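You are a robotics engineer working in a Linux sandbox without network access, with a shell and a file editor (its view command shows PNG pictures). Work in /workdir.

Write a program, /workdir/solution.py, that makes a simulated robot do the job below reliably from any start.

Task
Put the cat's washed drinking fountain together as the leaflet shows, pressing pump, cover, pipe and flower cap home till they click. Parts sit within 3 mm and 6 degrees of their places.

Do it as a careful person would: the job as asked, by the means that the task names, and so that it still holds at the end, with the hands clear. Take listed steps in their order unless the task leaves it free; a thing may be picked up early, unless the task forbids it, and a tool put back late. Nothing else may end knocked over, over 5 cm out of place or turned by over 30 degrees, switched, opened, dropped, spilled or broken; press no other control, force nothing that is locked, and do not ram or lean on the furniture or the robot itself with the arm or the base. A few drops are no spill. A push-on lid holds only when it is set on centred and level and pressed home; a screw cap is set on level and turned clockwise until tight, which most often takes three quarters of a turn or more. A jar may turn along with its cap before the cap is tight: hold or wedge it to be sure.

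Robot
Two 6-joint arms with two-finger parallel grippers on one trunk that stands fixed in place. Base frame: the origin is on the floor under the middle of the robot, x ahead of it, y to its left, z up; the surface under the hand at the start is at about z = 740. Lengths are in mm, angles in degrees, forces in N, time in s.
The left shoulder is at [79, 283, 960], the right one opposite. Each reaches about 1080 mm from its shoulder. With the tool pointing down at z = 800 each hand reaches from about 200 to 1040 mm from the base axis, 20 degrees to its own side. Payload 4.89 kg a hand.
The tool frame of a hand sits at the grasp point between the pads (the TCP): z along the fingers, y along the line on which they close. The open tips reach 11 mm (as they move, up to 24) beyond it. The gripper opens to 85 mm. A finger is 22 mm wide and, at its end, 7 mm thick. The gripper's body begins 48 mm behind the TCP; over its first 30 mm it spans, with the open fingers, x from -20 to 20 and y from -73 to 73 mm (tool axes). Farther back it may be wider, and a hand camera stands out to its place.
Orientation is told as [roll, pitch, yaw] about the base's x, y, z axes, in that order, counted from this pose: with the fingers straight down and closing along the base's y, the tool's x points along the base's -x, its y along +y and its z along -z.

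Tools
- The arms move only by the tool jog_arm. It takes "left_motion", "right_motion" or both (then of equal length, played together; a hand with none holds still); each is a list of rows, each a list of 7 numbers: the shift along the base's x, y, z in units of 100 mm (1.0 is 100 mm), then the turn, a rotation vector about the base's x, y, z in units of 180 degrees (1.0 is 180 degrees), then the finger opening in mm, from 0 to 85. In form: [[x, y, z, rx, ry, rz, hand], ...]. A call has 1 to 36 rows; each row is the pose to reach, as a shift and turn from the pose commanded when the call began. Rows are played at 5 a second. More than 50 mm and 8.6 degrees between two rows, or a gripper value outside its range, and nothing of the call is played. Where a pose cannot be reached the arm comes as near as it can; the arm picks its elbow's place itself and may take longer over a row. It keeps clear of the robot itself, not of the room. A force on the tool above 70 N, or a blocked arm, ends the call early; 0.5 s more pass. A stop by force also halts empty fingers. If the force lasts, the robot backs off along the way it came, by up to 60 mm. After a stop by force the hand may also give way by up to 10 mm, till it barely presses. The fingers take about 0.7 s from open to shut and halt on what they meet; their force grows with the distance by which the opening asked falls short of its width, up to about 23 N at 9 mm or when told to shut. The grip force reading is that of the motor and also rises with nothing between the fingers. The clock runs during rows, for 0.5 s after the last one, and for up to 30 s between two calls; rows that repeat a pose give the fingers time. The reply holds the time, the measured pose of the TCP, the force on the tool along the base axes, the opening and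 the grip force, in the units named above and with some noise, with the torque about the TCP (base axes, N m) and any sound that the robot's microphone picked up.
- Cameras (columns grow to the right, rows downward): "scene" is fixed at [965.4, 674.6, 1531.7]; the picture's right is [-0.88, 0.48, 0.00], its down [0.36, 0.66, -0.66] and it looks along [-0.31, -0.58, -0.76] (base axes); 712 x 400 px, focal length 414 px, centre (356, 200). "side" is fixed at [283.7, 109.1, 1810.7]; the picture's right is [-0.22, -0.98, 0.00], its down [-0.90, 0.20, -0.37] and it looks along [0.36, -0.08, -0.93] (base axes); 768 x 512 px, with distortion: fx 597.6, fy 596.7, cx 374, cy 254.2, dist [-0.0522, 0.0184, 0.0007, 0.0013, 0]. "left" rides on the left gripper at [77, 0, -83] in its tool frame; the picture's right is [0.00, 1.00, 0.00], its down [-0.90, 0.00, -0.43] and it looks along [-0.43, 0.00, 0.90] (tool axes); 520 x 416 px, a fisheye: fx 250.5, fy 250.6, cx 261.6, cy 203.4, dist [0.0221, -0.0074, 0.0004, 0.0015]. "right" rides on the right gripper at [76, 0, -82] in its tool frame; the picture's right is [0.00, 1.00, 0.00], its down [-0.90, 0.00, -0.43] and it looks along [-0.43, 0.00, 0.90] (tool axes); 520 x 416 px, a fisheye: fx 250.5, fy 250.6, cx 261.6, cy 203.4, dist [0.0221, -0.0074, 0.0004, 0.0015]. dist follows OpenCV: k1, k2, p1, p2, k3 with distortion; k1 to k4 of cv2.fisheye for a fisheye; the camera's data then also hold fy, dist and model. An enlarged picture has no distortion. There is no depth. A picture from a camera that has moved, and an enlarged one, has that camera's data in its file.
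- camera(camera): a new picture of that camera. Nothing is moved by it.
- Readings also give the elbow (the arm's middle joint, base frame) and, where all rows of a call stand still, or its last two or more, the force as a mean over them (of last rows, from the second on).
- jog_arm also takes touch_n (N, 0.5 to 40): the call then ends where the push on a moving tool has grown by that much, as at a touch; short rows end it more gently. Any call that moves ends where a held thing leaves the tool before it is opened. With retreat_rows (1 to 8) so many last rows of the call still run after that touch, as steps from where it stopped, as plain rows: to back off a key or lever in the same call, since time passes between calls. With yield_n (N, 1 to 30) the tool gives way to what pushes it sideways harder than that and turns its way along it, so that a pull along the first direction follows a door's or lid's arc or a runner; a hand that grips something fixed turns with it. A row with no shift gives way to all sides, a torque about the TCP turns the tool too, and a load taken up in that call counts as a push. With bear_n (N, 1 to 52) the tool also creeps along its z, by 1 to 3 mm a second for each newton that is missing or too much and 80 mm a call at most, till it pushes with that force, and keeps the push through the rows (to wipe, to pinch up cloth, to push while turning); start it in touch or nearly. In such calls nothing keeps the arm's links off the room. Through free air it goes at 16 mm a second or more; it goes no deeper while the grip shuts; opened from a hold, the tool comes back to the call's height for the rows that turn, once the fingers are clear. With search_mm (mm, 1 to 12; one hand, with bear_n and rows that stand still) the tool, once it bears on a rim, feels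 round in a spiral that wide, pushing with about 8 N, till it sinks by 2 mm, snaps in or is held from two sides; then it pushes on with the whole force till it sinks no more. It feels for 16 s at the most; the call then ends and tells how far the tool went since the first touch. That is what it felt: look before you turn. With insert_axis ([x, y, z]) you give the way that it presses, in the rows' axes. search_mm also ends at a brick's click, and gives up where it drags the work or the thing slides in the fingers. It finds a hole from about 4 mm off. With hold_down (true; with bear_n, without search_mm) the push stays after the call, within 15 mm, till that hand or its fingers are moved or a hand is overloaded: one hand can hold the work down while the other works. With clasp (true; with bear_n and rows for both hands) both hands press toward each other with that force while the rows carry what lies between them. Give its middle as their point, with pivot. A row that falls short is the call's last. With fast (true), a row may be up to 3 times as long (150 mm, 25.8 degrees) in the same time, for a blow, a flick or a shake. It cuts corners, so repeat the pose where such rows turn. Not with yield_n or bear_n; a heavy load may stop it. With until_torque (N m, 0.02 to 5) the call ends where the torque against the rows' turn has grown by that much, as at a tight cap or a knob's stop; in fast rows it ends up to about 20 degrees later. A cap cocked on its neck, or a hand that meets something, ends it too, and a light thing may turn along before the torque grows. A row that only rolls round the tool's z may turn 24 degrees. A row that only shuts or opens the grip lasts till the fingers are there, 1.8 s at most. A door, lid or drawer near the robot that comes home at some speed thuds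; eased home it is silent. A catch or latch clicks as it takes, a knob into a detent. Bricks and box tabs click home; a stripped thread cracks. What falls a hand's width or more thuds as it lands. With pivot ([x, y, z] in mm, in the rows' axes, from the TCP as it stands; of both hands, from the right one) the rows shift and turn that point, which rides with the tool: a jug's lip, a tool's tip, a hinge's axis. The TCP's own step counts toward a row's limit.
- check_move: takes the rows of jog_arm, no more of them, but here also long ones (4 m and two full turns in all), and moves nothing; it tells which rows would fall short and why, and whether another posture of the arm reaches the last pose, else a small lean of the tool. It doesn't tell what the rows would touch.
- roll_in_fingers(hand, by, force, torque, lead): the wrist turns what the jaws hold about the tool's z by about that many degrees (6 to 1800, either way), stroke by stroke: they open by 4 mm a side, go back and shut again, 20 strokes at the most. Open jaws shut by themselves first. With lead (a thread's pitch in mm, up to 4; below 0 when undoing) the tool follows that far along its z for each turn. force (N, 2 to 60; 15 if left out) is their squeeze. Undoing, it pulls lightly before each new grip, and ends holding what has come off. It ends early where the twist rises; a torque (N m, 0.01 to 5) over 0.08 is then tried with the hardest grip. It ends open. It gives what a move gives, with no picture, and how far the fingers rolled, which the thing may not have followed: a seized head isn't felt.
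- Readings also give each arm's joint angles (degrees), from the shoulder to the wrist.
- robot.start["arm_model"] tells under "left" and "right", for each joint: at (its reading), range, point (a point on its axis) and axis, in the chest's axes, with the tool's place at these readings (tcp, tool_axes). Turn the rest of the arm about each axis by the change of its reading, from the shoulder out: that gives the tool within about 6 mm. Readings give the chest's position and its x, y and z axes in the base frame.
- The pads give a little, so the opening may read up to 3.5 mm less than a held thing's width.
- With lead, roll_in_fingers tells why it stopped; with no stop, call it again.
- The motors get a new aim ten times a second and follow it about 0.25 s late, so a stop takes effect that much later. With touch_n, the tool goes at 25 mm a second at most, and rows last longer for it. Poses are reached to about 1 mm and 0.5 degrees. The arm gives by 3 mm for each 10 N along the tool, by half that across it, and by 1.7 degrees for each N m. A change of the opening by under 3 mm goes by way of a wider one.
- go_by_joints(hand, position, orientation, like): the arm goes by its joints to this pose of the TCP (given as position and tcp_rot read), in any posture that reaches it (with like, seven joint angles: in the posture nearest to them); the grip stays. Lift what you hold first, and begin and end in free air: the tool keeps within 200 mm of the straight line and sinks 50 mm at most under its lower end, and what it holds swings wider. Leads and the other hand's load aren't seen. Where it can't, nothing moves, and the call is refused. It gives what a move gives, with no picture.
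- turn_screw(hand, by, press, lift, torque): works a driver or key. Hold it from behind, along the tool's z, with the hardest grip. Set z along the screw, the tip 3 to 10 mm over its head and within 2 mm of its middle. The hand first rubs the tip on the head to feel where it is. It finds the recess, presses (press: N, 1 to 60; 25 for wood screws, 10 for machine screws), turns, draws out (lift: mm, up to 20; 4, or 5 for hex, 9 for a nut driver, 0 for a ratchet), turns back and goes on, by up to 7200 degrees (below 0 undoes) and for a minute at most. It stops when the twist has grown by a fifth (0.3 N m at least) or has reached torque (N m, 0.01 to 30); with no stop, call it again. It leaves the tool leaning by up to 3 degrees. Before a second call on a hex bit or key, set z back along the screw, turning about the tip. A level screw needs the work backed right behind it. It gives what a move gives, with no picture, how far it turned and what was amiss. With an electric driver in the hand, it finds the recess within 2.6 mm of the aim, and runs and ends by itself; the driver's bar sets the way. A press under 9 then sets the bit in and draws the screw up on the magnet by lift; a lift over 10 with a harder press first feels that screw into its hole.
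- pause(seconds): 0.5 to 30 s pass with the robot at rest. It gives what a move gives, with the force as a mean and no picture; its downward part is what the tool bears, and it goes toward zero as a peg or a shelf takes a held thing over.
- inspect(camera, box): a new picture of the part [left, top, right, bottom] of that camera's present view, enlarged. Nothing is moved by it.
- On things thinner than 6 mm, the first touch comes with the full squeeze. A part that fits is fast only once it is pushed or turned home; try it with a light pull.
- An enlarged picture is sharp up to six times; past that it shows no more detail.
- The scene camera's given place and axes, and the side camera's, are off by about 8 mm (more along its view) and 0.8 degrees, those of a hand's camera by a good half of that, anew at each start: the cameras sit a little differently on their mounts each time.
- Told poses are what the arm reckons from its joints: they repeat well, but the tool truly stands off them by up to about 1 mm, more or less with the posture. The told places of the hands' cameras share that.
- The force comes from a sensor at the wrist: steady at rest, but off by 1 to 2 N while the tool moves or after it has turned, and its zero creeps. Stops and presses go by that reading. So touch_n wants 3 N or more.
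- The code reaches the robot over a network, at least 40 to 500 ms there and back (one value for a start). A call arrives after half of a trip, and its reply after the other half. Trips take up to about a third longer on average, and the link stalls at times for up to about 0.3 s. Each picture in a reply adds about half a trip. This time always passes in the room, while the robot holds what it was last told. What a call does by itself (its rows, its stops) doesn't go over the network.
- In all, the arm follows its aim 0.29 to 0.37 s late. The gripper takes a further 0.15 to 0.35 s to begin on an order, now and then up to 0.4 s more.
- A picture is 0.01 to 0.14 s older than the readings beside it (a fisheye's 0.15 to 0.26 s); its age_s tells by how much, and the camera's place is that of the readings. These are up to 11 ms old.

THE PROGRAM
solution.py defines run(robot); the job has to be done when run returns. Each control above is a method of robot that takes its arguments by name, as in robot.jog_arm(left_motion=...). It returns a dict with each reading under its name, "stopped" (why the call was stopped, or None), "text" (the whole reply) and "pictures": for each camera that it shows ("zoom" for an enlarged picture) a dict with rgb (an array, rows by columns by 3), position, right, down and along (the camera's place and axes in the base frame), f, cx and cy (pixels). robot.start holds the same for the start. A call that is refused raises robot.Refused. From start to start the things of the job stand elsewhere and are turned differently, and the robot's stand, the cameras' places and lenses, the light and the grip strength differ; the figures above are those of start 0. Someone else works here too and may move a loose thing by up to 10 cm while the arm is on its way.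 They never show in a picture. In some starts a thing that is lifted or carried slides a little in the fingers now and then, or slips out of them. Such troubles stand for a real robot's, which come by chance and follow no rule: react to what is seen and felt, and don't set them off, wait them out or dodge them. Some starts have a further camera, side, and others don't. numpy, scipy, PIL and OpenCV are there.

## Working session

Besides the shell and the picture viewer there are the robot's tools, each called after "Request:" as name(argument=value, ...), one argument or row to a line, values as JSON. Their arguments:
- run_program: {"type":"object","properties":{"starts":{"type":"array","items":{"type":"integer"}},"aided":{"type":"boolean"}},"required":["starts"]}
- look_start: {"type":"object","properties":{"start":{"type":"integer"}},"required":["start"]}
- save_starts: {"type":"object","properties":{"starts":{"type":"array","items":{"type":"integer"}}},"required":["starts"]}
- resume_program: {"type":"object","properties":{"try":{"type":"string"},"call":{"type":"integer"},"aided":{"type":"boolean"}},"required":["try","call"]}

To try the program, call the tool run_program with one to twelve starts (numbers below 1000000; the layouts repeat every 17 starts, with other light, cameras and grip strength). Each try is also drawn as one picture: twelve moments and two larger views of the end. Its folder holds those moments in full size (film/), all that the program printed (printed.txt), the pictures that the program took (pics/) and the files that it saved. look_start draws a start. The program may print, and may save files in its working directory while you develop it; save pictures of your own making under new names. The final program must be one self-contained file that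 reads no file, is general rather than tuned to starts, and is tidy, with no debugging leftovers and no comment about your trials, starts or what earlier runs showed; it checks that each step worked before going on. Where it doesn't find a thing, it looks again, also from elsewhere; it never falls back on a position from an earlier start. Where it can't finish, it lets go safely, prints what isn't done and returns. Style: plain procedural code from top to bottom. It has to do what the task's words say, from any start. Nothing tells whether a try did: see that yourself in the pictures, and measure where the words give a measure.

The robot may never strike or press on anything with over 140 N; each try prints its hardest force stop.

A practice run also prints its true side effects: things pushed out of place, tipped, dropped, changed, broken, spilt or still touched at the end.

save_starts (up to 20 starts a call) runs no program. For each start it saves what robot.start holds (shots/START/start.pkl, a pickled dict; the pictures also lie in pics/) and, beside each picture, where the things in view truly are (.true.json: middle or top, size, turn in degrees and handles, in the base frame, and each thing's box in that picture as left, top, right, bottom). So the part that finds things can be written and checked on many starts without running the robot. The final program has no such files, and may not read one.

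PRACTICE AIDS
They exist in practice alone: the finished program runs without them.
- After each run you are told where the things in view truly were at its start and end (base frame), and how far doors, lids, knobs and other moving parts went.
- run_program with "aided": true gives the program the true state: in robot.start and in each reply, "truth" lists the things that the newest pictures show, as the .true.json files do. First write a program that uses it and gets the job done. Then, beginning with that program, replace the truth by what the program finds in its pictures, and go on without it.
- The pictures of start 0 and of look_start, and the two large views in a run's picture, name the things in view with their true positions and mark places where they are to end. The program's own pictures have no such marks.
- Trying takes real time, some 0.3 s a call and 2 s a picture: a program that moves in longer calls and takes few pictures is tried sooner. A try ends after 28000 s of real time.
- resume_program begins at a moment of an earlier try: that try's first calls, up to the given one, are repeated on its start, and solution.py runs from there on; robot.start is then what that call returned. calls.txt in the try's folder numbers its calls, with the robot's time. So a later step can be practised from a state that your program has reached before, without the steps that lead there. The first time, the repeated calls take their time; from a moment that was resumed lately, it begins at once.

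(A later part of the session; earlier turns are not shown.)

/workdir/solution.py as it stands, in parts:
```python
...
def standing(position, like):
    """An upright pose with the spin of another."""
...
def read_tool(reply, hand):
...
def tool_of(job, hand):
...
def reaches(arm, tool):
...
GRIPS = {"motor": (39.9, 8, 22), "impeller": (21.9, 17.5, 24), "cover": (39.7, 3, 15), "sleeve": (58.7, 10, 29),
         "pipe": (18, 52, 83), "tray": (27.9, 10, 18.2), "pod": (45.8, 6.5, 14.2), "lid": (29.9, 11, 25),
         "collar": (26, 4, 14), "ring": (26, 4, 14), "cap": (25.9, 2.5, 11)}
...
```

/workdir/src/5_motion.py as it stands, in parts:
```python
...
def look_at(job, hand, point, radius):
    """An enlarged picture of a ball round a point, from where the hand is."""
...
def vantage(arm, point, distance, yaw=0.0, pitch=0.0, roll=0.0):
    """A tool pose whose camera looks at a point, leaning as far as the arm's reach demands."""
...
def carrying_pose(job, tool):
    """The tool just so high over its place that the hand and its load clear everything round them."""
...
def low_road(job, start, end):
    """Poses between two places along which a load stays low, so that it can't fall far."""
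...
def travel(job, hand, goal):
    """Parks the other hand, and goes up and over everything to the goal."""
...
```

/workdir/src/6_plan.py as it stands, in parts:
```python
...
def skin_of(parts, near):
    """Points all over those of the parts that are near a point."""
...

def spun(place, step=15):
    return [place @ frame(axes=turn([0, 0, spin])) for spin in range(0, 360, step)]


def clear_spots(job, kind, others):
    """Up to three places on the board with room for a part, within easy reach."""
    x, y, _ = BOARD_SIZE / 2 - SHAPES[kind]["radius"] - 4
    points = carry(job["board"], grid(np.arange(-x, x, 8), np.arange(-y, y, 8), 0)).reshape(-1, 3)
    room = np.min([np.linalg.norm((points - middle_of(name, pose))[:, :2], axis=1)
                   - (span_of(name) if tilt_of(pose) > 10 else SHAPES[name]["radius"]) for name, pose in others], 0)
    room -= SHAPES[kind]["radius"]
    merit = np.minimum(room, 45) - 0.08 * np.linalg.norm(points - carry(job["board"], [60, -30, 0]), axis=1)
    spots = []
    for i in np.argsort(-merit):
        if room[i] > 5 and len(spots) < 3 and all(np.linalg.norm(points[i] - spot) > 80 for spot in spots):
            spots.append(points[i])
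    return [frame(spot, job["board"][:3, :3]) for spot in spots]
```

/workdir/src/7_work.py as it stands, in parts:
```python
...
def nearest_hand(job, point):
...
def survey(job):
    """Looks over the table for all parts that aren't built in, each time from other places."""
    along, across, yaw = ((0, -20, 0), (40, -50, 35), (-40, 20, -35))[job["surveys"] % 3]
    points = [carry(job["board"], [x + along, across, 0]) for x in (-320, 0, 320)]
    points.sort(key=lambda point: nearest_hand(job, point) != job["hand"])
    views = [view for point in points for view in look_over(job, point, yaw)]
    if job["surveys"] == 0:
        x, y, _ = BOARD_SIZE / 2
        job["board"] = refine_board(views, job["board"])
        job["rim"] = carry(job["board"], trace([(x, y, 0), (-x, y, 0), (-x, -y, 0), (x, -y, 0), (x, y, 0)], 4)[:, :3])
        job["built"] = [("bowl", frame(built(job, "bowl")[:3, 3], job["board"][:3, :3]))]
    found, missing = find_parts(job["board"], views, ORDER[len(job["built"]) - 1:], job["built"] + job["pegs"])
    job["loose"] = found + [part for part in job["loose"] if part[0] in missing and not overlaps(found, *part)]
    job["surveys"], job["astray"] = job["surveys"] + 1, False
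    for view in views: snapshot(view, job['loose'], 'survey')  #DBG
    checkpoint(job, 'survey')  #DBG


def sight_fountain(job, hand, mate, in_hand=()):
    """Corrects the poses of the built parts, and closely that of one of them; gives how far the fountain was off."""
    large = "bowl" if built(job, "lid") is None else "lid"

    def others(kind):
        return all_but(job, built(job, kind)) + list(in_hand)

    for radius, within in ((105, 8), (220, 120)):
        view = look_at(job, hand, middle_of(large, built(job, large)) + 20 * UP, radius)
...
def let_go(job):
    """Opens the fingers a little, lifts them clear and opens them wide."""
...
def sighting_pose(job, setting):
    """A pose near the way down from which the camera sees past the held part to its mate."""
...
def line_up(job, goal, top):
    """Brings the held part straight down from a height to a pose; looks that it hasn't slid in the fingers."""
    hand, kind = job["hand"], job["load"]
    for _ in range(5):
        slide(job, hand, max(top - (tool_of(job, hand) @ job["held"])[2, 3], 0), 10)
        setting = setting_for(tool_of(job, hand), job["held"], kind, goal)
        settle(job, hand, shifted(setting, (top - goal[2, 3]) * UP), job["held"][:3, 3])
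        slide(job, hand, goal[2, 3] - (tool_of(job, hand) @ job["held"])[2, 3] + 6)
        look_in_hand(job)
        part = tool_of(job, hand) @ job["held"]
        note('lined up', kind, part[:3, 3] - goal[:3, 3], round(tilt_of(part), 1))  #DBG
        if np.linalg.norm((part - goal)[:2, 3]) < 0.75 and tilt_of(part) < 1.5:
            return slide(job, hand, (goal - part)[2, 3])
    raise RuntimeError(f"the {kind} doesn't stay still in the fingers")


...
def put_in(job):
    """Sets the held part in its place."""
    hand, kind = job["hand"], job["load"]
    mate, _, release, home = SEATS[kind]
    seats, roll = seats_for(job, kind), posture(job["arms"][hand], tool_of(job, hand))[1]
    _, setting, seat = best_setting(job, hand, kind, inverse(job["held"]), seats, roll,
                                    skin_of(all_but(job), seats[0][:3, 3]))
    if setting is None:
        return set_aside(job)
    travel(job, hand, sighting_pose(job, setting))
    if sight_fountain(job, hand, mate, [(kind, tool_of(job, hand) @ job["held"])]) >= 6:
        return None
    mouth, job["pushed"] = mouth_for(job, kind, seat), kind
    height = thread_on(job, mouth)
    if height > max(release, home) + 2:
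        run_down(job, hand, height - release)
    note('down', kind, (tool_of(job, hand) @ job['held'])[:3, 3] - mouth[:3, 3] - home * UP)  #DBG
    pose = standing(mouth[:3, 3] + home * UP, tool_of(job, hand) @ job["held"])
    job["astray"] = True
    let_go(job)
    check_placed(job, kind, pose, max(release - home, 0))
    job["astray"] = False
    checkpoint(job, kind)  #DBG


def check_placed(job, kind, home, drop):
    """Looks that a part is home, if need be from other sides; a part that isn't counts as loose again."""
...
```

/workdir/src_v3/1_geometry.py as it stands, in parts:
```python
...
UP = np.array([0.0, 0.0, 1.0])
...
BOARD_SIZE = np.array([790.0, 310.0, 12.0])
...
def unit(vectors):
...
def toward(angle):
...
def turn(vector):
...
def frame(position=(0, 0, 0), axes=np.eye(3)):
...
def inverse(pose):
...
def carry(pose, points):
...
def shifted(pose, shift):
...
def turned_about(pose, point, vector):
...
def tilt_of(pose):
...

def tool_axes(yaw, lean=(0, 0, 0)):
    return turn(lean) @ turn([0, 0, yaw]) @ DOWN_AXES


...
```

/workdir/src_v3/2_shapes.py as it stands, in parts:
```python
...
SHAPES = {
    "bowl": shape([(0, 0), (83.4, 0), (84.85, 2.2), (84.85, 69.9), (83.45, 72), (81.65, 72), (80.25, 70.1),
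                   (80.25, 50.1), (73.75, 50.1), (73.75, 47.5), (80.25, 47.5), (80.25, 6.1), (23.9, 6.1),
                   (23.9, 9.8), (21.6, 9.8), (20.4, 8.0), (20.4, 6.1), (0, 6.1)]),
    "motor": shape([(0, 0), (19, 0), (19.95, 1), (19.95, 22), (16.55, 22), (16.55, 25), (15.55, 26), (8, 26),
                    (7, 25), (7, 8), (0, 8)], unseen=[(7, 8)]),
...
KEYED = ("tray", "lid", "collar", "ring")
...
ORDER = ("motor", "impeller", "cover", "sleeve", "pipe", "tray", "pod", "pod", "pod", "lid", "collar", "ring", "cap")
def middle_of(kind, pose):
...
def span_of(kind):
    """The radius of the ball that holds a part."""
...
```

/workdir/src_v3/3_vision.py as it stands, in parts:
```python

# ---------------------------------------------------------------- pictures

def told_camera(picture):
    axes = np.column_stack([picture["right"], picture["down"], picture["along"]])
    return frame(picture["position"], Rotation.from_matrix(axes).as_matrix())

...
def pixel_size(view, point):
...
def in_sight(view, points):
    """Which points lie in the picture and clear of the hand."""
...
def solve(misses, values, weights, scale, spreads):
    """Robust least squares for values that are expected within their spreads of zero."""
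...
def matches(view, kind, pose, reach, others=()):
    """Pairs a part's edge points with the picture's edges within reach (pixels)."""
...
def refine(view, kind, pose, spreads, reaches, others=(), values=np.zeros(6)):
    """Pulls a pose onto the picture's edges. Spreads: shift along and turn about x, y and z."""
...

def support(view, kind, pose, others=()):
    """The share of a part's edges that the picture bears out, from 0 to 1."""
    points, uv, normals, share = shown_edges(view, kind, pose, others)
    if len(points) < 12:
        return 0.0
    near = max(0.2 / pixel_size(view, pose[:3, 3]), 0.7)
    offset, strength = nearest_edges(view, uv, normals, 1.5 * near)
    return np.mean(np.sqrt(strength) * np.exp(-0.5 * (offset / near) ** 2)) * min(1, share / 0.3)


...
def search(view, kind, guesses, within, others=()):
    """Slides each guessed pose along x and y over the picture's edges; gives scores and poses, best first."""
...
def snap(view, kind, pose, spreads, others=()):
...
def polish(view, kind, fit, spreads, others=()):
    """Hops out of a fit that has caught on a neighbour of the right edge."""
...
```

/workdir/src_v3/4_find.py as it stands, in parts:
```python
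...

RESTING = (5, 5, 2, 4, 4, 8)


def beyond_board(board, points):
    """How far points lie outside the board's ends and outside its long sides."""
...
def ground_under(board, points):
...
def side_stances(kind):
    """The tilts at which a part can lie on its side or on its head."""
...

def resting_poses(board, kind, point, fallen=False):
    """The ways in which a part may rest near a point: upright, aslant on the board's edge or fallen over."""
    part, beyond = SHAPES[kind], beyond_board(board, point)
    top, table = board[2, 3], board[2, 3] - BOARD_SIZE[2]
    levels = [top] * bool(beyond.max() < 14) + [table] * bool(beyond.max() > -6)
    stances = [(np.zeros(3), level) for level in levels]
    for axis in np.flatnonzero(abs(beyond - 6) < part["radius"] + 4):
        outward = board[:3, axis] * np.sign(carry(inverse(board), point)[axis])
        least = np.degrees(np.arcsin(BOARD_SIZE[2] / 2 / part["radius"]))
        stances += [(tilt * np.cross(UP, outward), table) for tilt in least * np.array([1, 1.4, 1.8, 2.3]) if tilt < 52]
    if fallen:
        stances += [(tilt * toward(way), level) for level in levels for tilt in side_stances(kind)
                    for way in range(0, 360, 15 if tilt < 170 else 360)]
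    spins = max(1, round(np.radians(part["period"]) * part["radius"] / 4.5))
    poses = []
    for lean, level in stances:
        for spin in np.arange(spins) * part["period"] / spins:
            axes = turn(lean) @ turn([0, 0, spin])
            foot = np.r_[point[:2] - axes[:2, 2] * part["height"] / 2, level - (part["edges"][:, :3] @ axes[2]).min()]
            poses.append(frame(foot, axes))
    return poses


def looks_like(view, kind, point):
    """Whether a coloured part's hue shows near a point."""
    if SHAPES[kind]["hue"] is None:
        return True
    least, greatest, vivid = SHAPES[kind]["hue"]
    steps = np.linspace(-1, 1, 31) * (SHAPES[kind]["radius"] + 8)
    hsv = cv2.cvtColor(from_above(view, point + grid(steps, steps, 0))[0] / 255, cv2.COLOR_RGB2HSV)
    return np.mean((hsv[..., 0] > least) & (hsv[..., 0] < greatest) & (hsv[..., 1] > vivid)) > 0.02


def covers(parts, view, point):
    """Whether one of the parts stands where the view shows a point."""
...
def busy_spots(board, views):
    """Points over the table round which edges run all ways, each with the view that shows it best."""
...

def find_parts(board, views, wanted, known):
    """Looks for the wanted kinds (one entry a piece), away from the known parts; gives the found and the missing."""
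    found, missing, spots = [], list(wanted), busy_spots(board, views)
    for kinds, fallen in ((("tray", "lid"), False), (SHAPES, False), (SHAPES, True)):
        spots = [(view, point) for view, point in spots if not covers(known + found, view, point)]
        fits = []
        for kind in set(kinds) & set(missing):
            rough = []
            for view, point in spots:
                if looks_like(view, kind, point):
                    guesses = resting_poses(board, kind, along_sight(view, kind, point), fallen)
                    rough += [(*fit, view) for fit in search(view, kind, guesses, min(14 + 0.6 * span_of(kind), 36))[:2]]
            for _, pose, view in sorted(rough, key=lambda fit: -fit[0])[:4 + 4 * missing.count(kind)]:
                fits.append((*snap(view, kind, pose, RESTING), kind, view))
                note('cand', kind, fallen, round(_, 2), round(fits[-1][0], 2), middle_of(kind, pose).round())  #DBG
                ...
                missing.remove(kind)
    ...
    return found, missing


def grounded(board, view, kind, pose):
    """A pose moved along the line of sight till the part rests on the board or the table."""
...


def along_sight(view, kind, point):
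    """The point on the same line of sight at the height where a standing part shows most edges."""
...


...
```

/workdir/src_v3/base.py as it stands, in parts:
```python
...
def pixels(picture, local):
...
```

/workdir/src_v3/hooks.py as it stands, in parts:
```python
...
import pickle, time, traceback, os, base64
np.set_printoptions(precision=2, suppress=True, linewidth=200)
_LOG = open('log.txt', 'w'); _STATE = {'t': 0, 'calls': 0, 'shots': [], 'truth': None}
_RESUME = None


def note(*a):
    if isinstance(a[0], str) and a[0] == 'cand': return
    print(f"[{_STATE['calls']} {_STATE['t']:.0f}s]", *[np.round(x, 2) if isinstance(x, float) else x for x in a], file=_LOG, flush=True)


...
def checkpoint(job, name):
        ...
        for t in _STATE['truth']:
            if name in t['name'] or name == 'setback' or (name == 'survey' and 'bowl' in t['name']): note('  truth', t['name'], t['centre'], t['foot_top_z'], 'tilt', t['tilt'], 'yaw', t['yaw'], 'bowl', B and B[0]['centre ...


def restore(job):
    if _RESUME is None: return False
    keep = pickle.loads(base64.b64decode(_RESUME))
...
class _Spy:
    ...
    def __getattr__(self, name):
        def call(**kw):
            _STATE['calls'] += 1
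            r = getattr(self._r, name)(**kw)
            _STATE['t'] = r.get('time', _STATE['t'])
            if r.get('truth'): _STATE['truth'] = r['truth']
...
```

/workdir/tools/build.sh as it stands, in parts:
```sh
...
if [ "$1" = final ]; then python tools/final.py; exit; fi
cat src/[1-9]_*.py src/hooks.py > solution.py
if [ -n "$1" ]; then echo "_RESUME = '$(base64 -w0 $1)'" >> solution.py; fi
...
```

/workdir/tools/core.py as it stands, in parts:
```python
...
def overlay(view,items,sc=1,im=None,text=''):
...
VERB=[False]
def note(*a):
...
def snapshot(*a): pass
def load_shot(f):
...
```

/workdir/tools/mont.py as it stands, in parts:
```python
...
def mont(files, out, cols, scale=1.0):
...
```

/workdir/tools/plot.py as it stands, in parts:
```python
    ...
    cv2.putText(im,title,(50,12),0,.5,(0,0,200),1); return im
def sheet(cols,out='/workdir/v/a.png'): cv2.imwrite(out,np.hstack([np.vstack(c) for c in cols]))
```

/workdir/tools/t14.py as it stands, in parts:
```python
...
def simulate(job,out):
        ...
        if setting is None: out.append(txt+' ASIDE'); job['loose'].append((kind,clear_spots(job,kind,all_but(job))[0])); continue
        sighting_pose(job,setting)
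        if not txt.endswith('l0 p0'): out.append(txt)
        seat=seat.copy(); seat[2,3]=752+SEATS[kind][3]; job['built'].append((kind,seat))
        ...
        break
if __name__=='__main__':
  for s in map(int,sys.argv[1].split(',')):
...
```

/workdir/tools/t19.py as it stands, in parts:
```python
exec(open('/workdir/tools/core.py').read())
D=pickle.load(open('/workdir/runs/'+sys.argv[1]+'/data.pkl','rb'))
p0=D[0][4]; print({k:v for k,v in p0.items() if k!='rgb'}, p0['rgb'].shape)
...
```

```bash
cd /workdir; python - <<'E'
p='src/4_find.py'; s=open(p).read()
old=s[s.index('def resting_poses('):s.index('def looks_like(')]
new='''def poses_over(kind, point, stances, grain):
    """Poses over a point, for each lean and level of the lowest edge, spun in steps of grain mm."""
    part, poses = SHAPES[kind], []
    spins = max(1, round(np.radians(part["period"]) * part["radius"] / grain))
    for lean, level in stances:
        for spin in np.arange(spins) * part["period"] / spins:
            axes = turn(lean) @ turn([0, 0, spin])
            foot = np.r_[point[:2] - axes[:2, 2] * part["height"] / 2, level - (part["edges"][:, :3] @ axes[2]).min()]
            poses.append(frame(foot, axes))
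    return poses


def resting_poses(board, kind, point, fallen=False):
    """The ways in which a part may rest near a point: upright, aslant on the board's edge or fallen over."""
    radius, beyond = SHAPES[kind]["radius"], beyond_board(board, point)
    top, table = board[2, 3], board[2, 3] - BOARD_SIZE[2]
    levels = [top] * bool(beyond.max() < 14) + [table] * bool(beyond.max() > -6)
    stances = [(np.zeros(3), level) for level in levels]
    for axis in np.flatnonzero(abs(beyond - 6) < radius + 4):
        outward = board[:3, axis] * np.sign(carry(inverse(board), point)[axis])
        least = np.degrees(np.arcsin(BOARD_SIZE[2] / 2 / radius))
        stances += [(tilt * np.cross(UP, outward), table) for tilt in least * np.array([1, 1.4, 1.8, 2.3]) if tilt < 52]
    if fallen:
        stances += [(tilt * toward(way), level) for level in levels for tilt in side_stances(kind)
                    for way in range(0, 360, 15 if tilt < 170 else 360)]
    return poses_over(kind, point, stances, 4.5)


def propped_poses(kind, point, level):
    """A rough sample of the ways in which a dropped part may lean on something."""
    step, steepest, grain = (8, 42, 200) if kind in PLATES else (15, 65 if kind in KEYED else 110, 9)
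    stances = [(tilt * toward(way), level) for tilt in range(0, steepest, step)
               for way in np.linspace(0, 360, 1 + int(360 / step * np.sin(np.radians(tilt))), endpoint=False)]
    return poses_over(kind, point, stances, grain)


def tumble(view, kind, pose, others):
    """Fits a part of which the lean, the spin and the distance are known only roughly."""
    sight = unit(pose[:3, 3] - view["camera"][:3, 3])
    for step in np.array([1, 0.5]) * (4 if kind in PLATES else 7):
        spins = spun(pose, np.degrees(0.5 * step / SHAPES[kind]["radius"]), SHAPES[kind]["period"] or 1)
        pose = search(view, kind, spins, 8, others)[0][1]
        guesses = [shifted(turned_about(pose, middle_of(kind, pose), [x * step, y * step, 0]), 2.5 * depth * step * sight)
                   for x in (-1, 0, 1) for y in (-1, 0, 1) for depth in (-1, 0, 1)]
        pose = search(view, kind, guesses, 8, others)[0][1]
    return polish(view, kind, snap(view, kind, pose, PROPPED, others), PROPPED, others)


'''
s=s.replace(old,new)
s=s.replace("RESTING = (5, 5, 2, 4, 4, 8)\n","RESTING, PROPPED = (5, 5, 2, 4, 4, 8), (6, 6, 8, 7, 7, 8)\nPLATES = (\"tray\", \"lid\")\n")
old=s[s.index('def find_parts('):s.index('def grounded(')]
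new='''def resting_fits(board, spots, kind, count, fallen):
    """The best fits, as support and pose, of a kind of part that rests on the board or the table."""
    rough = []
    for view, point in spots:
        guesses = resting_poses(board, kind, along_sight(view, kind, point, board[2, 3]), fallen)
        rough += [(*fit, view) for fit in search(view, kind, guesses, min(14 + 0.6 * span_of(kind), 36))[:2]]
    fits = [(snap(view, kind, pose, RESTING), view) for _, pose, view in sorted(rough, key=lambda fit: -fit[0])[:count]]
    return [(score, grounded(board, view, kind, pose)) for (score, pose), view in fits]


def propped_fits(board, spots, kind, parts):
    """The best fits of a kind of part that leans on other parts or lies in or on them."""
    rough = []
    for view, point in spots:
        skin = skin_of(parts, point)
        behind = np.linalg.norm(np.cross(skin - point, unit(point - view["camera"][:3, 3])), axis=1) < 4
        level = skin[behind, 2].max(initial=ground_under(board, point))
        guesses = propped_poses(kind, along_sight(view, kind, point, level), level)
        rough += [(*fit, view) for fit in search(view, kind, guesses, min(14 + 0.6 * span_of(kind), 36))[:2]
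                  if not overlaps(parts, kind, fit[1])]
    return [tumble(view, kind, pose, ()) for _, pose, view in sorted(rough, key=lambda fit: -fit[0])[:8]]


def find_parts(board, views, wanted, known):
    """Looks for the wanted kinds (one entry a piece) among the known parts; gives the found and the missing.

    Likely poses are tried first. A middling fit is taken only when no search gives a good one.
    """
    found, missing, fits, spots = [], list(wanted), [], busy_spots(board, views)
    for way, enough in (("plates", 0.5), ("upright", 0.55), ("fallen", 0.55), ("propped", 0.36)):
        free = [spot for spot in spots if way == "propped" or not covers(known + found, *spot)]
        for kind in set(missing) & set(PLATES if way == "plates" else SHAPES):
            likely = [(view, point) for view, point in free if looks_like(view, kind, point)]
            more = propped_fits(board, likely, kind, known + found) if way == "propped" \\
                else resting_fits(board, likely, kind, 4 + 4 * missing.count(kind), way == "fallen")
            fits += [(score, kind, pose) for score, pose in more]
            note('cand', kind, way, len(likely), [(round(score, 2), *middle_of(kind, pose).round(), round(tilt_of(pose))) for score, pose in sorted(more, key=lambda f: -f[0])[:4]])  #DBG
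        for score, kind, pose in sorted(fits, key=lambda fit: -fit[0]):
            if kind in missing and score > enough and not overlaps(known + found, kind, pose):
                found.append((kind, pose))
                missing.remove(kind)
                note('found', kind, way, round(score, 2), middle_of(kind, pose).round(), round(tilt_of(pose)))  #DBG
    return found, missing


'''
s=s.replace(old,new)
old=s[s.index('def along_sight('):]
new='''def along_sight(view, kind, point, level):
    """The point on the same line of sight at the height where a part on that level shows most edges."""
    sight = point - view["camera"][:3, 3]
    return point + sight / sight[2] * (level + 0.75 * SHAPES[kind]["height"] - point[2])


def overlaps(parts, kind, pose):
    """Whether a part would stand where one of the parts does."""
    return any(np.linalg.norm(middle_of(kind, pose) - middle_of(other, place))
               < min(SHAPES[kind]["radius"], SHAPES[other]["radius"], 22) for other, place in parts if other != "bowl")
'''
s=s.replace(old,new)
open(p,'w').write(s)
p='src/6_plan.py'; s=open(p).read()
old=s[s.index('def spun('):s.index('def clear_spots(')]
s=s.replace(old,'')
open(p,'w').write(s)
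p='src/1_geometry.py'; s=open(p).read()
s=s.replace('''def tool_axes(''','''def spun(pose, step=15, period=360):
    return [pose @ frame(axes=turn([0, 0, spin])) for spin in np.arange(0, period, step)]


def tool_axes(''')
open(p,'w').write(s)
E
cat > tools/t23.py <<'E'
from core import *
# rerun the finder on a saved survey: t23.py run_folder call [verbose]
import re
def survey_of(folder,call):
    V=[]
    for f in sorted(glob.glob(f'{folder}/s[0-9]*_survey.jpg')):
        f=f[:f.rindex('_survey')]+'.pkl'
        if pickle.load(open(f,'rb'))[2].split()[0]==str(call): V.append(load_shot(f)[0])
    return V,pickle.load(open(f'{folder}/ck_{call}_survey.pkl','rb'))
if __name__=='__main__':
    VERB[0]=len(sys.argv)>3
    np.set_printoptions(legacy='1.25')
    folder='/workdir/runs/'+sys.argv[1]
    for call in sys.argv[2].split(','):
        V,job=survey_of(folder,call); t0=time.time()
        F,M=find_parts(job['board'],V,ORDER[len(job['built'])-1:],job['built']+job['pegs'])
        print('missing',M,'time',round(time.time()-t0))
    mont([overlay(v,F) for v in V],'/workdir/v/a.png',4,0.62)
E
cd tools; python t23.py 041_start8 408,427,446 v 2>&1 | cut -c1-260
```

```text
cand lid plates 30 [(0.75, 540.0, -273.0, 766.0, 0), (0.47, 538.0, -273.0, 769.0, 2), (0.09, 810.0, 170.0, 772.0, 5), (0.09, 810.0, 170.0, 772.0, 5)]
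found lid plates 0.75 [ 540. -273.  766.] 0
cand collar upright 4 [(0.75, 964.0, 205.0, 750.0, 12), (0.73, 964.0, 205.0, 750.0, 12), (0.7, 964.0, 205.0, 750.0, 11), (0.7, 964.0, 205.0, 750.0, 11)]
cand ring upright 22 [(0.9, 454.0, -125.0, 760.0, 0), (0.9, 454.0, -125.0, 760.0, 0), (0.9, 454.0, -125.0, 760.0, 0), (0.46, 454.0, -125.0, 760.0, 0)]
cand pod upright 22 [(0.29, 407.0, -182.0, 761.0, 2), (0.28, 407.0, -182.0, 761.0, 2), (0.22, 926.0, 219.0, 763.0, 8), (0.19, 936.0, 190.0, 760.0, 35)]
cand cap upright 2 [(0.66, 814.0, 166.0, 761.0, 5), (0.15, 676.0, -361.0, 749.0, 4)]
found ring upright 0.9 [ 454. -125.  760.] 0
found collar upright 0.75 [964. 205. 750.] 12
found cap upright 0.66 [814. 166. 761.] 5
cand pod fallen 17 [(0.33, 407.0, -182.0, 761.0, 177), (0.31, 407.0, -182.0, 761.0, 179), (0.31, 791.0, 281.0, 776.0, 94), (0.31, 723.0, -341.0, 764.0, 93)]
Traceback (most recent call last):
  File "/workdir/tools/t23.py", line 16, in <module>
    F,M=find_parts(job['board'],V,ORDER[len(job['built'])-1:],job['built']+job['pegs'])
        ~~~~~~~~~~^^^^^^^^^^^^^^^^^^^^^^^^^^^^^^^^^^^^^^^^^^^^^^^^^^^^^^^^^^^^^^^^^^^^^
  File "/workdir/src/4_find.py", line 150, in find_parts
    more = propped_fits(board, likely, kind, known + found) if way == "propped" \
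           ~~~~~~~~~~~~^^^^^^^^^^^^^^^^^^^^^^^^^^^^^^^^^^^^
  File "/workdir/src/4_find.py", line 137, in propped_fits
    return [tumble(view, kind, pose, ()) for _, pose, view in sorted(rough, key=lambda fit: -fit[0])[:8]]
            ~~~~~~^^^^^^^^^^^^^^^^^^^^^^
  File "/workdir/src/4_find.py", line 72, in tumble
    pose = search(view, kind, spins, 8, others)[0][1]
           ~~~~~~~~~~~~~~~~~~~~~~~~~~~~~~~~~~~~^^^
IndexError: list index out of range
```

```bash
cd /workdir; python - <<'E'
p='src/4_find.py'; s=open(p).read()
old=s[s.index('def tumble('):s.index('def looks_like(')]
new='''def tumble(view, kind, pose):
    """Fits a part of which the lean, the spin and the distance are known only roughly."""
    sight = unit(pose[:3, 3] - view["camera"][:3, 3])
    for step in np.array([1, 0.5]) * (4 if kind in PLATES else 7):
        spins = spun(pose, np.degrees(0.5 * step / SHAPES[kind]["radius"]), SHAPES[kind]["period"] or 1)
        pose = (search(view, kind, spins, 8) + [(0, pose)])[0][1]
        guesses = [shifted(turned_about(pose, middle_of(kind, pose), [x, y, 0]), 2.5 * depth * sight)
                   for x, y, depth in step * (np.array(list(np.ndindex(3, 3, 3))) - 1)]
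        pose = (search(view, kind, guesses, 8) + [(0, pose)])[0][1]
    return polish(view, kind, snap(view, kind, pose, PROPPED), PROPPED)


'''
s=s.replace(old,new).replace("tumble(view, kind, pose, ())","tumble(view, kind, pose)")
open(p,'w').write(s)
E
cd tools; python t23.py 041_start8 408,427,446 v 2>&1 | grep "pod\|miss" | cut -c1-260
```

```text
cand pod upright 22 [(0.29, 407.0, -182.0, 761.0, 2), (0.28, 407.0, -182.0, 761.0, 2), (0.22, 926.0, 219.0, 763.0, 8), (0.19, 936.0, 190.0, 760.0, 35)]
cand pod fallen 17 [(0.33, 407.0, -182.0, 761.0, 177), (0.31, 407.0, -182.0, 761.0, 179), (0.31, 791.0, 281.0, 776.0, 94), (0.31, 723.0, -341.0, 764.0, 93)]
cand pod propped 39 [(0.8, 405.0, -183.0, 773.0, 42), (0.78, 405.0, -183.0, 773.0, 42), (0.55, 695.0, -82.0, 817.0, 4), (0.53, 281.0, -287.0, 768.0, 105)]
found pod propped 0.8 [ 405. -183.  773.] 42
missing [] time 15
cand pod upright 34 [(0.32, 571.0, 206.0, 750.0, 4), (0.23, 407.0, -183.0, 762.0, 4), (0.23, 406.0, -184.0, 763.0, 7), (0.22, 964.0, 195.0, 759.0, 33)]
cand pod fallen 27 [(0.6, 403.0, -184.0, 776.0, 92), (0.45, 403.0, -184.0, 776.0, 89), (0.45, 403.0, -185.0, 776.0, 89), (0.38, 571.0, 206.0, 750.0, 176)]
found pod fallen 0.6 [ 403. -184.  776.] 92
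missing [] time 7
cand pod upright 43 [(0.3, 688.0, 340.0, 749.0, 2), (0.25, 639.0, 305.0, 750.0, 6), (0.25, 342.0, 21.0, 749.0, 2), (0.24, 688.0, 340.0, 748.0, 1)]
cand pod fallen 36 [(0.38, 619.0, -398.0, 764.0, 90), (0.37, 686.0, 336.0, 752.0, 171), (0.35, 295.0, -325.0, 764.0, 92), (0.3, 459.0, -511.0, 764.0, 90)]
cand pod propped 62 [(0.62, 697.0, -82.0, 814.0, 0), (0.62, 513.0, -554.0, 724.0, 97), (0.6, 507.0, -547.0, 722.0, 83), (0.57, 405.0, -182.0, 772.0, 75)]
found pod propped 0.62 [ 513. -554.  724.] 97
missing [] time 20
```

```bash
cd /workdir/tools; python - <<'E'
from t23 import *
ims=[]
for call,poses in ((427,0),(446,0)):
    V,job=survey_of('/workdir/runs/041_start8',call)
    for pt in ([405,-182,772],[513,-554,724],[281,-287,768]):
        pt=np.array(pt,float)
        for v in V:
            if in_sight(v,pt[None])[0]:
                u=pixels(v,pt).astype(int); im=cv2.copyMakeBorder(v['picture']['rgb'][:,:,::-1],70,70,70,70,0)
                im=cv2.resize(im[u[1]:u[1]+140,u[0]:u[0]+140],(240,240),interpolation=cv2.INTER_CUBIC).copy()
                cv2.putText(im,f'{call} {pt[0]:.0f}',(3,15),0,.5,(0,255,255),1); ims.append(im)
mont(ims,'/workdir/v/a.png',5,1)
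E
grep "truth carbon" ../runs/041_start8/log.txt | tail -6 | cut -c1-120
```

```text
[560 850s]   truth carbon filter pod [641.0, -138.0, 814.0] [807.0, 822.0] tilt 0 yaw -81.0 bowl []
[560 850s]   truth carbon filter pod [697.0, -82.0, 814.0] [807.0, 822.0] tilt 0 yaw 165.0 bowl []
[560 850s]   truth carbon filter pod [405.0, -181.0, 772.0] [745.0, 799.0] tilt 42 yaw -18.0 bowl []
[579 876s]   truth carbon filter pod [641.0, -138.0, 814.0] [807.0, 822.0] tilt 0 yaw -81.0 bowl []
[579 876s]   truth carbon filter pod [697.0, -82.0, 814.0] [807.0, 822.0] tilt 0 yaw 165.0 bowl []
[579 876s]   truth carbon filter pod [405.0, -181.0, 772.0] [745.0, 799.0] tilt 42 yaw -18.0 bowl []
```

View /workdir/v/a.png

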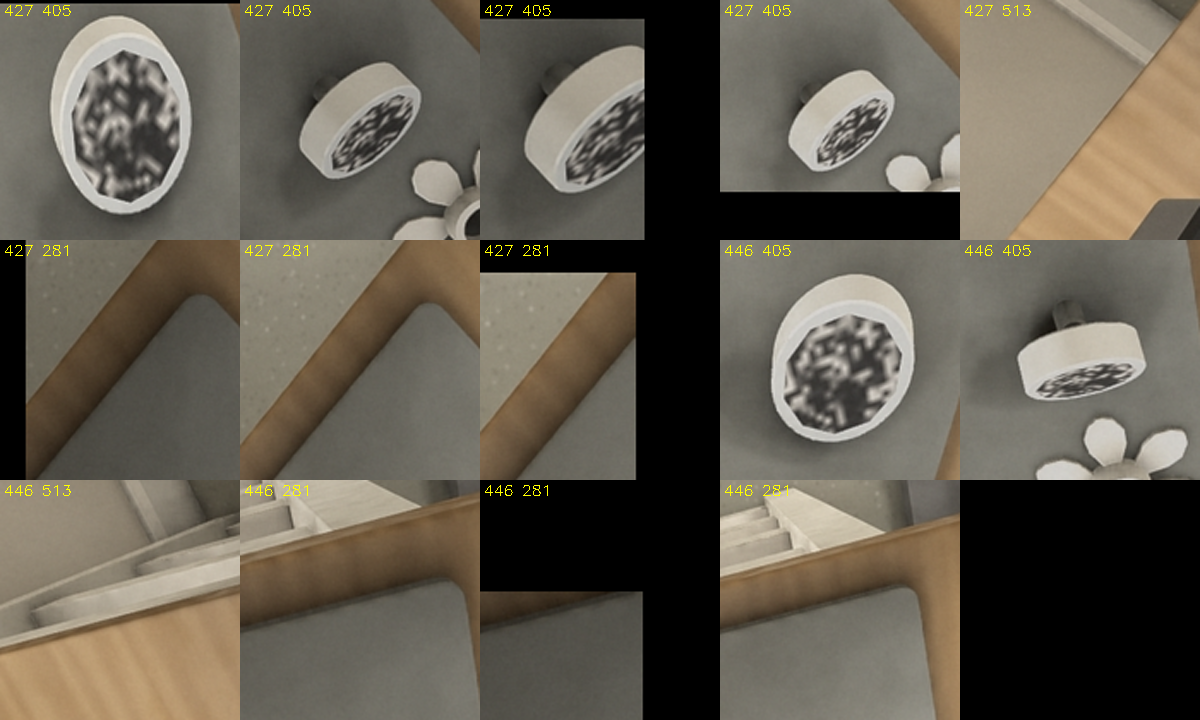

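```bash
cd /workdir; grep -h "\] found" runs/029*/log.txt runs/041*/log.txt | awk '{k=$4; s=$5; n[k]++; if(s<0.56) low[k]=low[k]" "s} END{for(k in n) print k, n[k], low[k]}'; grep -h "\] loose" runs/041*/log.txt | awk '{k=$4; s=$5; n[k]++; if(s<0.56) low[k]=low[k]" "s} END{for(k in n) print "loose",k, n[k], low[k]}'; grep -n "refine(\|snap(\|polish(\|resting_poses\|side_stances" src/[1-9]*.py | cut -c1-170
```

```text
pipe 24  0.53 0.52
cap 43 
pod 83 
lid 41 
motor 14  0.48 0.48
ring 43 
cover 23  0.52 0.48 0.52 0.5 0.54 0.51 0.47 0.54 0.52 0.49 0.54 0.52 0.49
impeller 14  0.36 0.54 0.53 0.5 0.41 0.46 0.55
sleeve 23  0.53 0.54 0.53 0.54 0.52 0.53 0.53 0.54 0.55 0.55 0.52
collar 43 
tray 25 
loose cap 14 
loose pipe 16 
loose lid 18 
loose pod 70  0.53 0.03
loose motor 16 
loose ring 16 
loose cover 16 
loose impeller 18  0.54
loose collar 18 
loose tray 22  0.09
loose sleeve 16 
src/3_vision.py:126:def refine(view, kind, pose, spreads, reaches, others=(), values=np.zeros(6)):
src/3_vision.py:183:def snap(view, kind, pose, spreads, others=()):
src/3_vision.py:184:    pose = refine(view, kind, pose, spreads, (2.0, 1.5, 1.1, 0.8, 0.5, 0.35, 0.35), others)
src/3_vision.py:188:def polish(view, kind, fit, spreads, others=()):
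src/3_vision.py:195:            pose = refine(view, kind, start[1], spreads, (0.7, 0.7, 0.5, 0.35), others, np.r_[1.2 * hop, 0, 0, 0])
src/3_vision.py:205:    fits = [snap(view, kind, pose, spreads, others) for pose in guesses[:1] + rough]
src/3_vision.py:206:    return polish(view, kind, max(fits, key=lambda fit: fit[0]), spreads, others)
src/4_find.py:17:def side_stances(kind):
src/4_find.py:43:def resting_poses(board, kind, point, fallen=False):
src/4_find.py:54:        stances += [(tilt * toward(way), level) for level in levels for tilt in side_stances(kind)
src/4_find.py:76:    return polish(view, kind, snap(view, kind, pose, PROPPED), PROPPED)
src/4_find.py:121:        guesses = resting_poses(board, kind, along_sight(view, kind, point, board[2, 3]), fallen)
src/4_find.py:123:    fits = [(snap(view, kind, pose, RESTING), view) for _, pose, view in sorted(rough, key=lambda fit: -fit[0])[:count]]
src/7_work.py:121:    resting = resting_poses(job["board"], kind, middle, tilt_of(pose) > 55)
src/7_work.py:126:        fit = snap(view, kind, level, (3, 3, 1.5, 0.1, 0.1, 5), others)
```

```bash
cd /workdir; python - <<'E'
p='src/3_vision.py'; s=open(p).read()
old=s[s.index('def refine(view'):s.index('def support(')]
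new='''def refine(views, kind, pose, spreads, reaches, others=(), values=np.zeros(6)):
    """Pulls a pose onto the edges in some views. Spreads: shift along and turn about x, y and z."""
    middle = middle_of(kind, pose)

    def moved(v):
        return shifted(turned_about(pose, middle, v[3:]), v[:3])

    def misses(v):
        return np.concatenate([((pixels(view, carry(moved(v), points)) - found) * normals).sum(1)
                               for view, (points, found, normals, _) in zip(views, pairs)])

    for reach in reaches:
        reach = max(reach / pixel_size(views[0], middle), 1.6)
        pairs = [matches(view, kind, moved(values), reach, others) for view in views]
        strength = np.concatenate([pair[3] for pair in pairs])
        if strength.sum() < 5:
            break
        values = solve(misses, values, strength * min(1, 60 / strength.sum()), reach / 3, spreads)
    return moved(values)


'''
s=s.replace(old,new)
s=s.replace("    pose = refine(view, kind, pose, spreads, (2.0, 1.5, 1.1, 0.8, 0.5, 0.35, 0.35), others)","    pose = refine([view], kind, pose, spreads, CLOSING_IN, others)")
s=s.replace("pose = refine(view, kind, start[1]","pose = refine([view], kind, start[1]")
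s=s.replace("# ---------------------------------------------------------------- pictures\n","# ---------------------------------------------------------------- pictures\n\nCLOSING_IN = (2.0, 1.5, 1.1, 0.8, 0.5, 0.35, 0.35)\n\n")
open(p,'w').write(s)

p='src/4_find.py'; s=open(p).read()
s=s.replace(s[s.index('def side_stances('):s.index('def poses_over(')],'')
s=s.replace('''def resting_poses(board, kind, point, fallen=False):
    """The ways in which a part may rest near a point: upright, aslant on the board's edge or fallen over."""''','''def resting_poses(board, kind, point):
    """The ways in which a part may stand near a point: upright or aslant on the board's edge."""''')
s=s.replace(s[s.index('    if fallen:\n'):s.index('    return poses_over(kind, point, stances, 4.5)')],'')
s=s.replace("A rough sample of the ways in which a dropped part may lean on something.","A rough sample of the ways in which a fallen part may lie or lean on something.")
old=s[s.index('def resting_fits('):s.index('def grounded(')]
new='''def find_parts(board, spots, wanted, known):
    """Looks for standing parts (one entry a piece) away from the known ones; gives the found and the missing."""
    found, missing = [], list(wanted)
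    for kinds in (PLATES, SHAPES):
        spots, fits = [spot for spot in spots if not covers(known + found, *spot)], []
        for kind in set(kinds) & set(missing):
            rough = []
            for view, point in spots:
                if looks_like(view, kind, point):
                    guesses = resting_poses(board, kind, along_sight(view, kind, point, board[2, 3]))
                    rough += [(*fit, view) for fit in search(view, kind, guesses, leeway(kind))[:2]]
            for _, pose, view in sorted(rough, key=lambda fit: -fit[0])[:4 + 4 * missing.count(kind)]:
                fits.append((*snap(view, kind, pose, RESTING), kind, view))
        for score, pose, kind, view in sorted(fits, key=lambda fit: -fit[0]):
            if kind in missing and score > 0.45 and not overlaps(known + found, kind, pose):
                found.append((kind, grounded(board, view, kind, pose)))
                missing.remove(kind)
                note('found', kind, round(score, 2), middle_of(kind, pose).round(), round(tilt_of(pose)))  #DBG
    return found, missing


def fallen_poses(board, spots, kind, parts, each):
    """Where a part may lie at the spots, whatever way up and on whatever part; the likeliest first."""
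    rough = []
    for view, point in spots:
        skin = skin_of(parts, point)
        behind = np.linalg.norm(np.cross(skin - point, unit(point - view["camera"][:3, 3])), axis=1) < 4
        level = skin[behind, 2].max(initial=ground_under(board, point))
        guesses = propped_poses(kind, along_sight(view, kind, point, level), level)
        fits = [fit for fit in search(view, kind, guesses, leeway(kind)) if not overlaps(parts, kind, fit[1])]
        rough += [(*fit, view) for fit in fits[:each]]
    fits = [tumble(view, kind, pose) for _, pose, view in sorted(rough, key=lambda fit: -fit[0])[:14]]
    note('cand', kind, len(spots), [(round(score, 2), *middle_of(kind, pose).round(), round(tilt_of(pose))) for score, pose in sorted(fits, key=lambda f: -f[0])[:6]])  #DBG
    return [pose for _, pose in sorted(fits, key=lambda fit: -fit[0]) if not overlaps(parts, kind, pose)]


def joint_fit(views, kind, pose, others):
    """Fits a pose from one of the views to all of them; gives the least support and the pose."""
    sights = [unit(pose[:3, 3] - view["camera"][:3, 3]) for view in views]
    guesses = [shifted(pose, depth * sight) for sight in sights for depth in np.arange(-12, 13, 1.5)]
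    pose = max(guesses, key=lambda guess: sum(support(view, kind, guess) for view in views))
    pose = refine(views, kind, pose, PROPPED, CLOSING_IN, others)
    return min(support(view, kind, pose, others) for view in views), pose


def leeway(kind):
    """How far from a busy spot the middle of a part may be."""
    return min(14 + 0.6 * span_of(kind), 36)


'''
s=s.replace(old,new)
open(p,'w').write(s)

p='src/7_work.py'; s=open(p).read()
old=s[s.index('    found, missing = find_parts('):s.index('def sight_fountain(')]
new='''    spots, job["surveys"] = busy_spots(job["board"], views), job["surveys"] + 1
    found, missing = find_parts(job["board"], spots, ORDER[len(job["built"]) - 1:], job["built"] + job["pegs"])
    job["loose"] = found + [part for part in job["loose"] if part[0] in missing and not overlaps(found, *part)]
    for view in views: snapshot(view, job['loose'], 'survey')  #DBG
    checkpoint(job, 'survey')  #DBG
    for kind in dict.fromkeys(missing):
        if sum(name == kind for name, _ in job["built"] + job["loose"]) < ORDER.count(kind):
            hunt(job, kind, [spot for spot in spots if looks_like(spot[0], kind, spot[1])])
    job["astray"] = False


def hunt(job, kind, spots):
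    """Looks closely, from two sides, at the places where a part that doesn't stand free may lie."""
    parts, visited = job["built"] + job["loose"], []
    for hint in fallen_poses(job["board"], spots, kind, parts, 2):
        middle, views = middle_of(kind, hint), []
        hand = nearest_hand(job, middle)
        if len(visited) > 3 or any(np.linalg.norm(middle - place) < 25 for place in visited):
            continue
        visited.append(middle)
        try:
            vantages = [vantage(job["arms"][hand], middle, 310, yaw) for yaw in (-75, 75)]
        except RuntimeError:
            continue
        for pose in vantages:
            travel(job, hand, pose)
            views.append(look_at(job, hand, middle, span_of(kind) + 35))
        poses = [hint] + fallen_poses(job["board"], [(view, middle) for view in views], kind, parts, 5)
        score, pose = max((joint_fit(views, kind, pose, job["built"]) for pose in poses), key=lambda fit: fit[0])
        note('hunt', kind, middle.round(), round(score, 2), middle_of(kind, pose), round(tilt_of(pose)))  #DBG
        for view in views: snapshot(view, [(kind, pose)], f'hunt {kind} {score:.2f}')  #DBG
        if score > 0.4 and not overlaps(parts, kind, pose):
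            job["loose"].append((kind, pose))
            return


'''
s=s.replace(old,new)
s=s.replace('''    resting = resting_poses(job["board"], kind, middle, tilt_of(pose) > 55)
    guesses = [pose] + [guess for guess in resting if guess[:3, 2] @ pose[:3, 2] > 0.5]
''','''    guesses = [pose] + [guess for guess in resting_poses(job["board"], kind, middle)
                        if guess[:3, 2] @ pose[:3, 2] > 0.85 and abs(guess[2, 3] - pose[2, 3]) < 15]
''')
open(p,'w').write(s)
E
cat > tools/t23.py <<'E'
from core import *
# rerun the finder on a saved survey: t23.py run_folder call [verbose]
def survey_of(folder,call,tag='survey'):
    V=[]
    for f in sorted(glob.glob(f'{folder}/s[0-9]*_{tag}.jpg')):
        f=f[:f.rindex('_'+tag)]+'.pkl'
        if pickle.load(open(f,'rb'))[2].split()[0]==str(call): V.append(load_shot(f)[0])
    return V,(pickle.load(open(f'{folder}/ck_{call}_survey.pkl','rb')) if tag=='survey' else None)
if __name__=='__main__':
    VERB[0]=len(sys.argv)>3
    np.set_printoptions(legacy='1.25')
    folder='/workdir/runs/'+sys.argv[1]
    for call in sys.argv[2].split(','):
        V,job=survey_of(folder,call); t0=time.time(); S=busy_spots(job['board'],V)
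        F,M=find_parts(job['board'],S,ORDER[len(job['built'])-1:],job['built']+job['pegs'])
        print('missing',M,'time',round(time.time()-t0))
        for k in set(M):
            P=fallen_poses(job['board'],[s for s in S if looks_like(s[0],k,s[1])],k,job['built']+F,2)
            F+=[(k,p) for p in P[:1]]; print('time',round(time.time()-t0))
    mont([overlay(v,F) for v in V],'/workdir/v/a.png',4,0.62)
E
cd tools; python t23.py 041_start8 408,427,446 v 2>&1 | grep "pod\|miss\|time\|Err" | cut -c1-260; ls ../runs/041_start7 | grep survey.pkl;  python t23.py 041_start7 $(ls ../runs/041_start7 | grep survey.pkl | cut -d_ -f2 | sort -n | head -2 | paste -sd,) v 2>&1 | grep "imp\|miss\|time\|Err" | cut -c1-260
```

```text
missing ['pod'] time 5
cand pod 39 [(0.8, 405.0, -183.0, 773.0, 42), (0.8, 405.0, -183.0, 773.0, 42), (0.78, 405.0, -183.0, 773.0, 42), (0.58, 641.0, -139.0, 812.0, 2), (0.58, 641.0, -139.0, 812.0, 2), (0.55, 695.0, -82.0, 817.0, 4)]
time 15
missing ['pod'] time 6
cand pod 50 [(0.62, 641.0, -139.0, 812.0, 2), (0.61, 697.0, -83.0, 814.0, 0), (0.6, 404.0, -184.0, 773.0, 92), (0.56, 634.0, -137.0, 830.0, 15), (0.54, 631.0, -137.0, 835.0, 8), (0.52, 631.0, -137.0, 835.0, 9)]
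time 17
missing ['pod'] time 7
cand pod 62 [(0.62, 697.0, -82.0, 814.0, 0), (0.62, 697.0, -82.0, 814.0, 1), (0.62, 513.0, -554.0, 724.0, 97), (0.62, 697.0, -82.0, 814.0, 0), (0.6, 507.0, -547.0, 722.0, 83), (0.57, 405.0, -182.0, 772.0, 75)]
time 18
ck_36_survey.pkl
ck_461_survey.pkl
ck_87_survey.pkl
missing ['impeller'] time 25
cand impeller 3 [(0.43, 417.0, 6.0, 769.0, 69), (0.39, 597.0, 24.0, 765.0, 75), (0.38, 606.0, 23.0, 758.0, 101), (0.36, 426.0, 21.0, 773.0, 110), (0.3, 501.0, 100.0, 739.0, 68), (0.29, 502.0, 104.0, 734.0, 67)]
time 27
missing ['impeller'] time 27
cand impeller 1 [(0.45, 610.0, 38.0, 774.0, 78), (0.29, 627.0, 57.0, 759.0, 101)]
time 27
```

```bash
cd /workdir; python - <<'E'
p='src/7_work.py'; s=open(p).read()
s=s.replace('''            hunt(job, kind, [spot for spot in spots if looks_like(spot[0], kind, spot[1])])
''','''            hunt(job, kind, spots)
''')
s=s.replace('''    parts, visited = job["built"] + job["loose"], []
    for hint''','''    parts, visited = job["built"] + job["loose"], []
    spots = [(view, point) for view, point in spots if looks_like(view, kind, point)
             and not covers([part for part in parts if part[0] == kind], view, point)]
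    for hint''')
s=s.replace('''    pose = standing(mouth[:3, 3] + home * UP, tool_of(job, hand) @ job["held"])
    job["astray"] = True
    let_go(job)
    check_placed(job, kind, pose, max(release - home, 0))
''','''    part = tool_of(job, hand) @ job["held"]
    job["astray"] = True
    let_go(job)
    check_placed(job, kind, standing(mouth[:3, 3] + home * UP, part), max(part[2, 3] - mouth[2, 3] - home, 0))
''')
open(p,'w').write(s)

p='src/hooks.py'; s=open(p).read()
s=s.replace("_RESUME = None\n","_RESUME = None\n_DROPS = 0\n")
s=s.replace('''def restore(job):
''','''def _drop_now(kw):
    """Stress test: lets a part fall from the fingers at a random moment of its way."""
    import sys
    job = _STATE.get('job')
    if not _DROPS or not job or not job['load'] or job['hand'] + '_motion' not in kw: return None
    rng = _STATE.setdefault('rng', np.random.default_rng(int(job['robot'].start['pictures']['scene']['rgb'].sum())))
    key = len(job['built'])
    plan = _STATE.setdefault('plans', {})
    if key not in plan: plan[key] = rng.choice(['lift', 'carry', 'line'], p=[.2, .68, .12]) if rng.random() < _DROPS else None
    names, f = [], sys._getframe()
    while f: names.append(f.f_code.co_name); f = f.f_back
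    rows = kw[job['hand'] + '_motion']
    phase = 'carry' if 'travel' in names and 'put_in' in names else 'lift' if 'take' in names and rows[-1][2] > 0.205 else 'line' if 'slide' in names and rows[-1][2] < -0.05 else ''
    if plan[key] != phase: return None
    plan[key] = None
    k = int(rng.integers(0, len(rows)))
    rows = (rows + [rows[-1]] * 3)[:k + 3][:36]
    return [r[:6] + [min(GRIPS[job['load']][0] + 12, 85) if i >= k - 1 else r[6]] for i, r in enumerate(rows)], phase


def restore(job):
    _STATE['job'] = job
''')
s=s.replace('''            r = getattr(self._r, name)(**kw)
''','''            drop = _drop_now(kw) if name == 'jog_arm' else None
            if drop:
                job = _STATE['job']; h = job['hand']; _STATE['calls'] += 1; job['setbacks'] -= 1
                r = self._r.jog_arm(**{h + '_motion': drop[0]})
                note('DROP', job['load'], drop[1], (read_tool(r, h) @ job['held'])[:3, 3].round(), r.get('heard'))
                r2 = self._r.jog_arm(**{h + '_motion': [[0] * 7] * 5})
                r = dict(r2, stopped='the held thing left the tool', heard=' '.join(filter(None, [r.get('heard'), r2.get('heard')])))
            else:
                r = getattr(self._r, name)(**kw)
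''')
s=s.replace("if name in t['name'] or name == 'setback' or","if name in t['name'] or (name == 'setback' and (t['tilt'] or (job['load'] or ORDER[min(len(job['built']) - 1, 12)]) in t['name'])) or")
s=s.replace("    if isinstance(a[0], str) and a[0] == 'cand': return\n","")
s=s.replace("np.set_printoptions(precision=2, suppress=True, linewidth=200)","np.set_printoptions(precision=2, suppress=True, linewidth=200, legacy='1.25')")
open(p,'w').write(s)
E
cat >> tools/build.sh <<'E'
if [ -n "$DROPS" ]; then echo "_DROPS = $DROPS" >> solution.py; fi
E
python - <<'E'
s=open('/workdir/tools/t14.py').read()
s=s.replace("        sighting_pose(job,setting)\n","""        sp=sighting_pose(job,setting); t1=time.time(); st=carrying_pose(job,plan['grasp']); R=low_road(job,st,sp)
        if os.environ.get('ROAD'): print(kind,f'{time.time()-t1:.2f}s',' '.join(f"{(r@held)[2,3]-752:.0f}"+('' if reaches(job['arms'][h],r) else '!') for r in R))
""")
open('/workdir/tools/t14.py','w').write(s)
E
cd tools; ROAD=1 python t14.py 8,3 | cut -c1-200; cat ../runs/041_start3/printed.txt
```

```text
motor 0.02s 42 42 59 86 86 86 86 98 98
impeller 0.02s 42 42 42 56 86 86 86 86 86 98 98
cover 0.02s 56 86 86 86 86 86 86 98 98
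sleeve 0.03s 42 42 42 42 42 42 56 86 86 86 86 86 86 98 98
pipe 0.03s 42 42 42 42 42 56 86 86 86 86 86 86 86
tray 0.03s 42 42 43 56 86 86 111 141 142 142
pod 0.04s 42 42 42 42 42 42 42 42 56 86 86 112 142 142 142 142
pod 0.03s 42 42 42 42 55 85 86 112 142 142 142 142 142
pod 0.04s 42 42 42 42 42 42 42 42 58 86 86 112 142 142 142 142
lid 0.05s 86 86 112 142 142 142 142 142 142 142 142 142 142 142
collar 0.03s 47 47 46 46 45 45 44 44 43 73 103 109 139 142 142 142
ring 0.03s 42 44 74 104 106 120 140 142 142 142 142
cap 0.03s 42 42 42 42 42 46 76 106 112 134 142 142 142 142
8 8s tray:l27 l16 p16 | pod:l19 l8 p8 | collar:l22 l18 p24
motor 0.03s 42 42 42 59 86 86 86 86 86 86 98 98
impeller 0.03s 42 42 42 42 42 56 86 86 86 86 98 98
cover 0.02s 86 86 86 86 86 86 98 98
sleeve 0.04s 42 42 42 42 42 42 42 56 86 86 86 86 86 98 98
pipe 0.03s 42 42 42 42 42 56 86 86 86 86 86 86
tray 0.03s 86 86 86 86 112 142 142 142
pod 0.04s 42 42 42 42 42 42 42 61 86 87 117 141 142 142 142
pod 0.04s 42 42 42 42 42 42 42 56 86 86 112 142 142 142 142
pod 0.05s 52 52 53 53 54 54 54 54 54 54 54 75 75 88 91 92 92 92 91 91 112 142 142
lid 0.05s 86 86 112 142 142 142 142 142 142 142 142 142 142 142 142
collar 0.04s 50 49 49 48 48 47 46 46 45 71 101 106 109 139 142 142 142 142
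ring 0.04s 42 42 42 42 42 42 46 76 106 118 140 142 142 142 142
cap 0.02s 73 103 106 117 134 142 142 142 142 142
3 7s pod:l29 l16 p40 | collar:l10 l14 p0
The fountain is put together.
sim 970.2 cpu 56 calls 518
```

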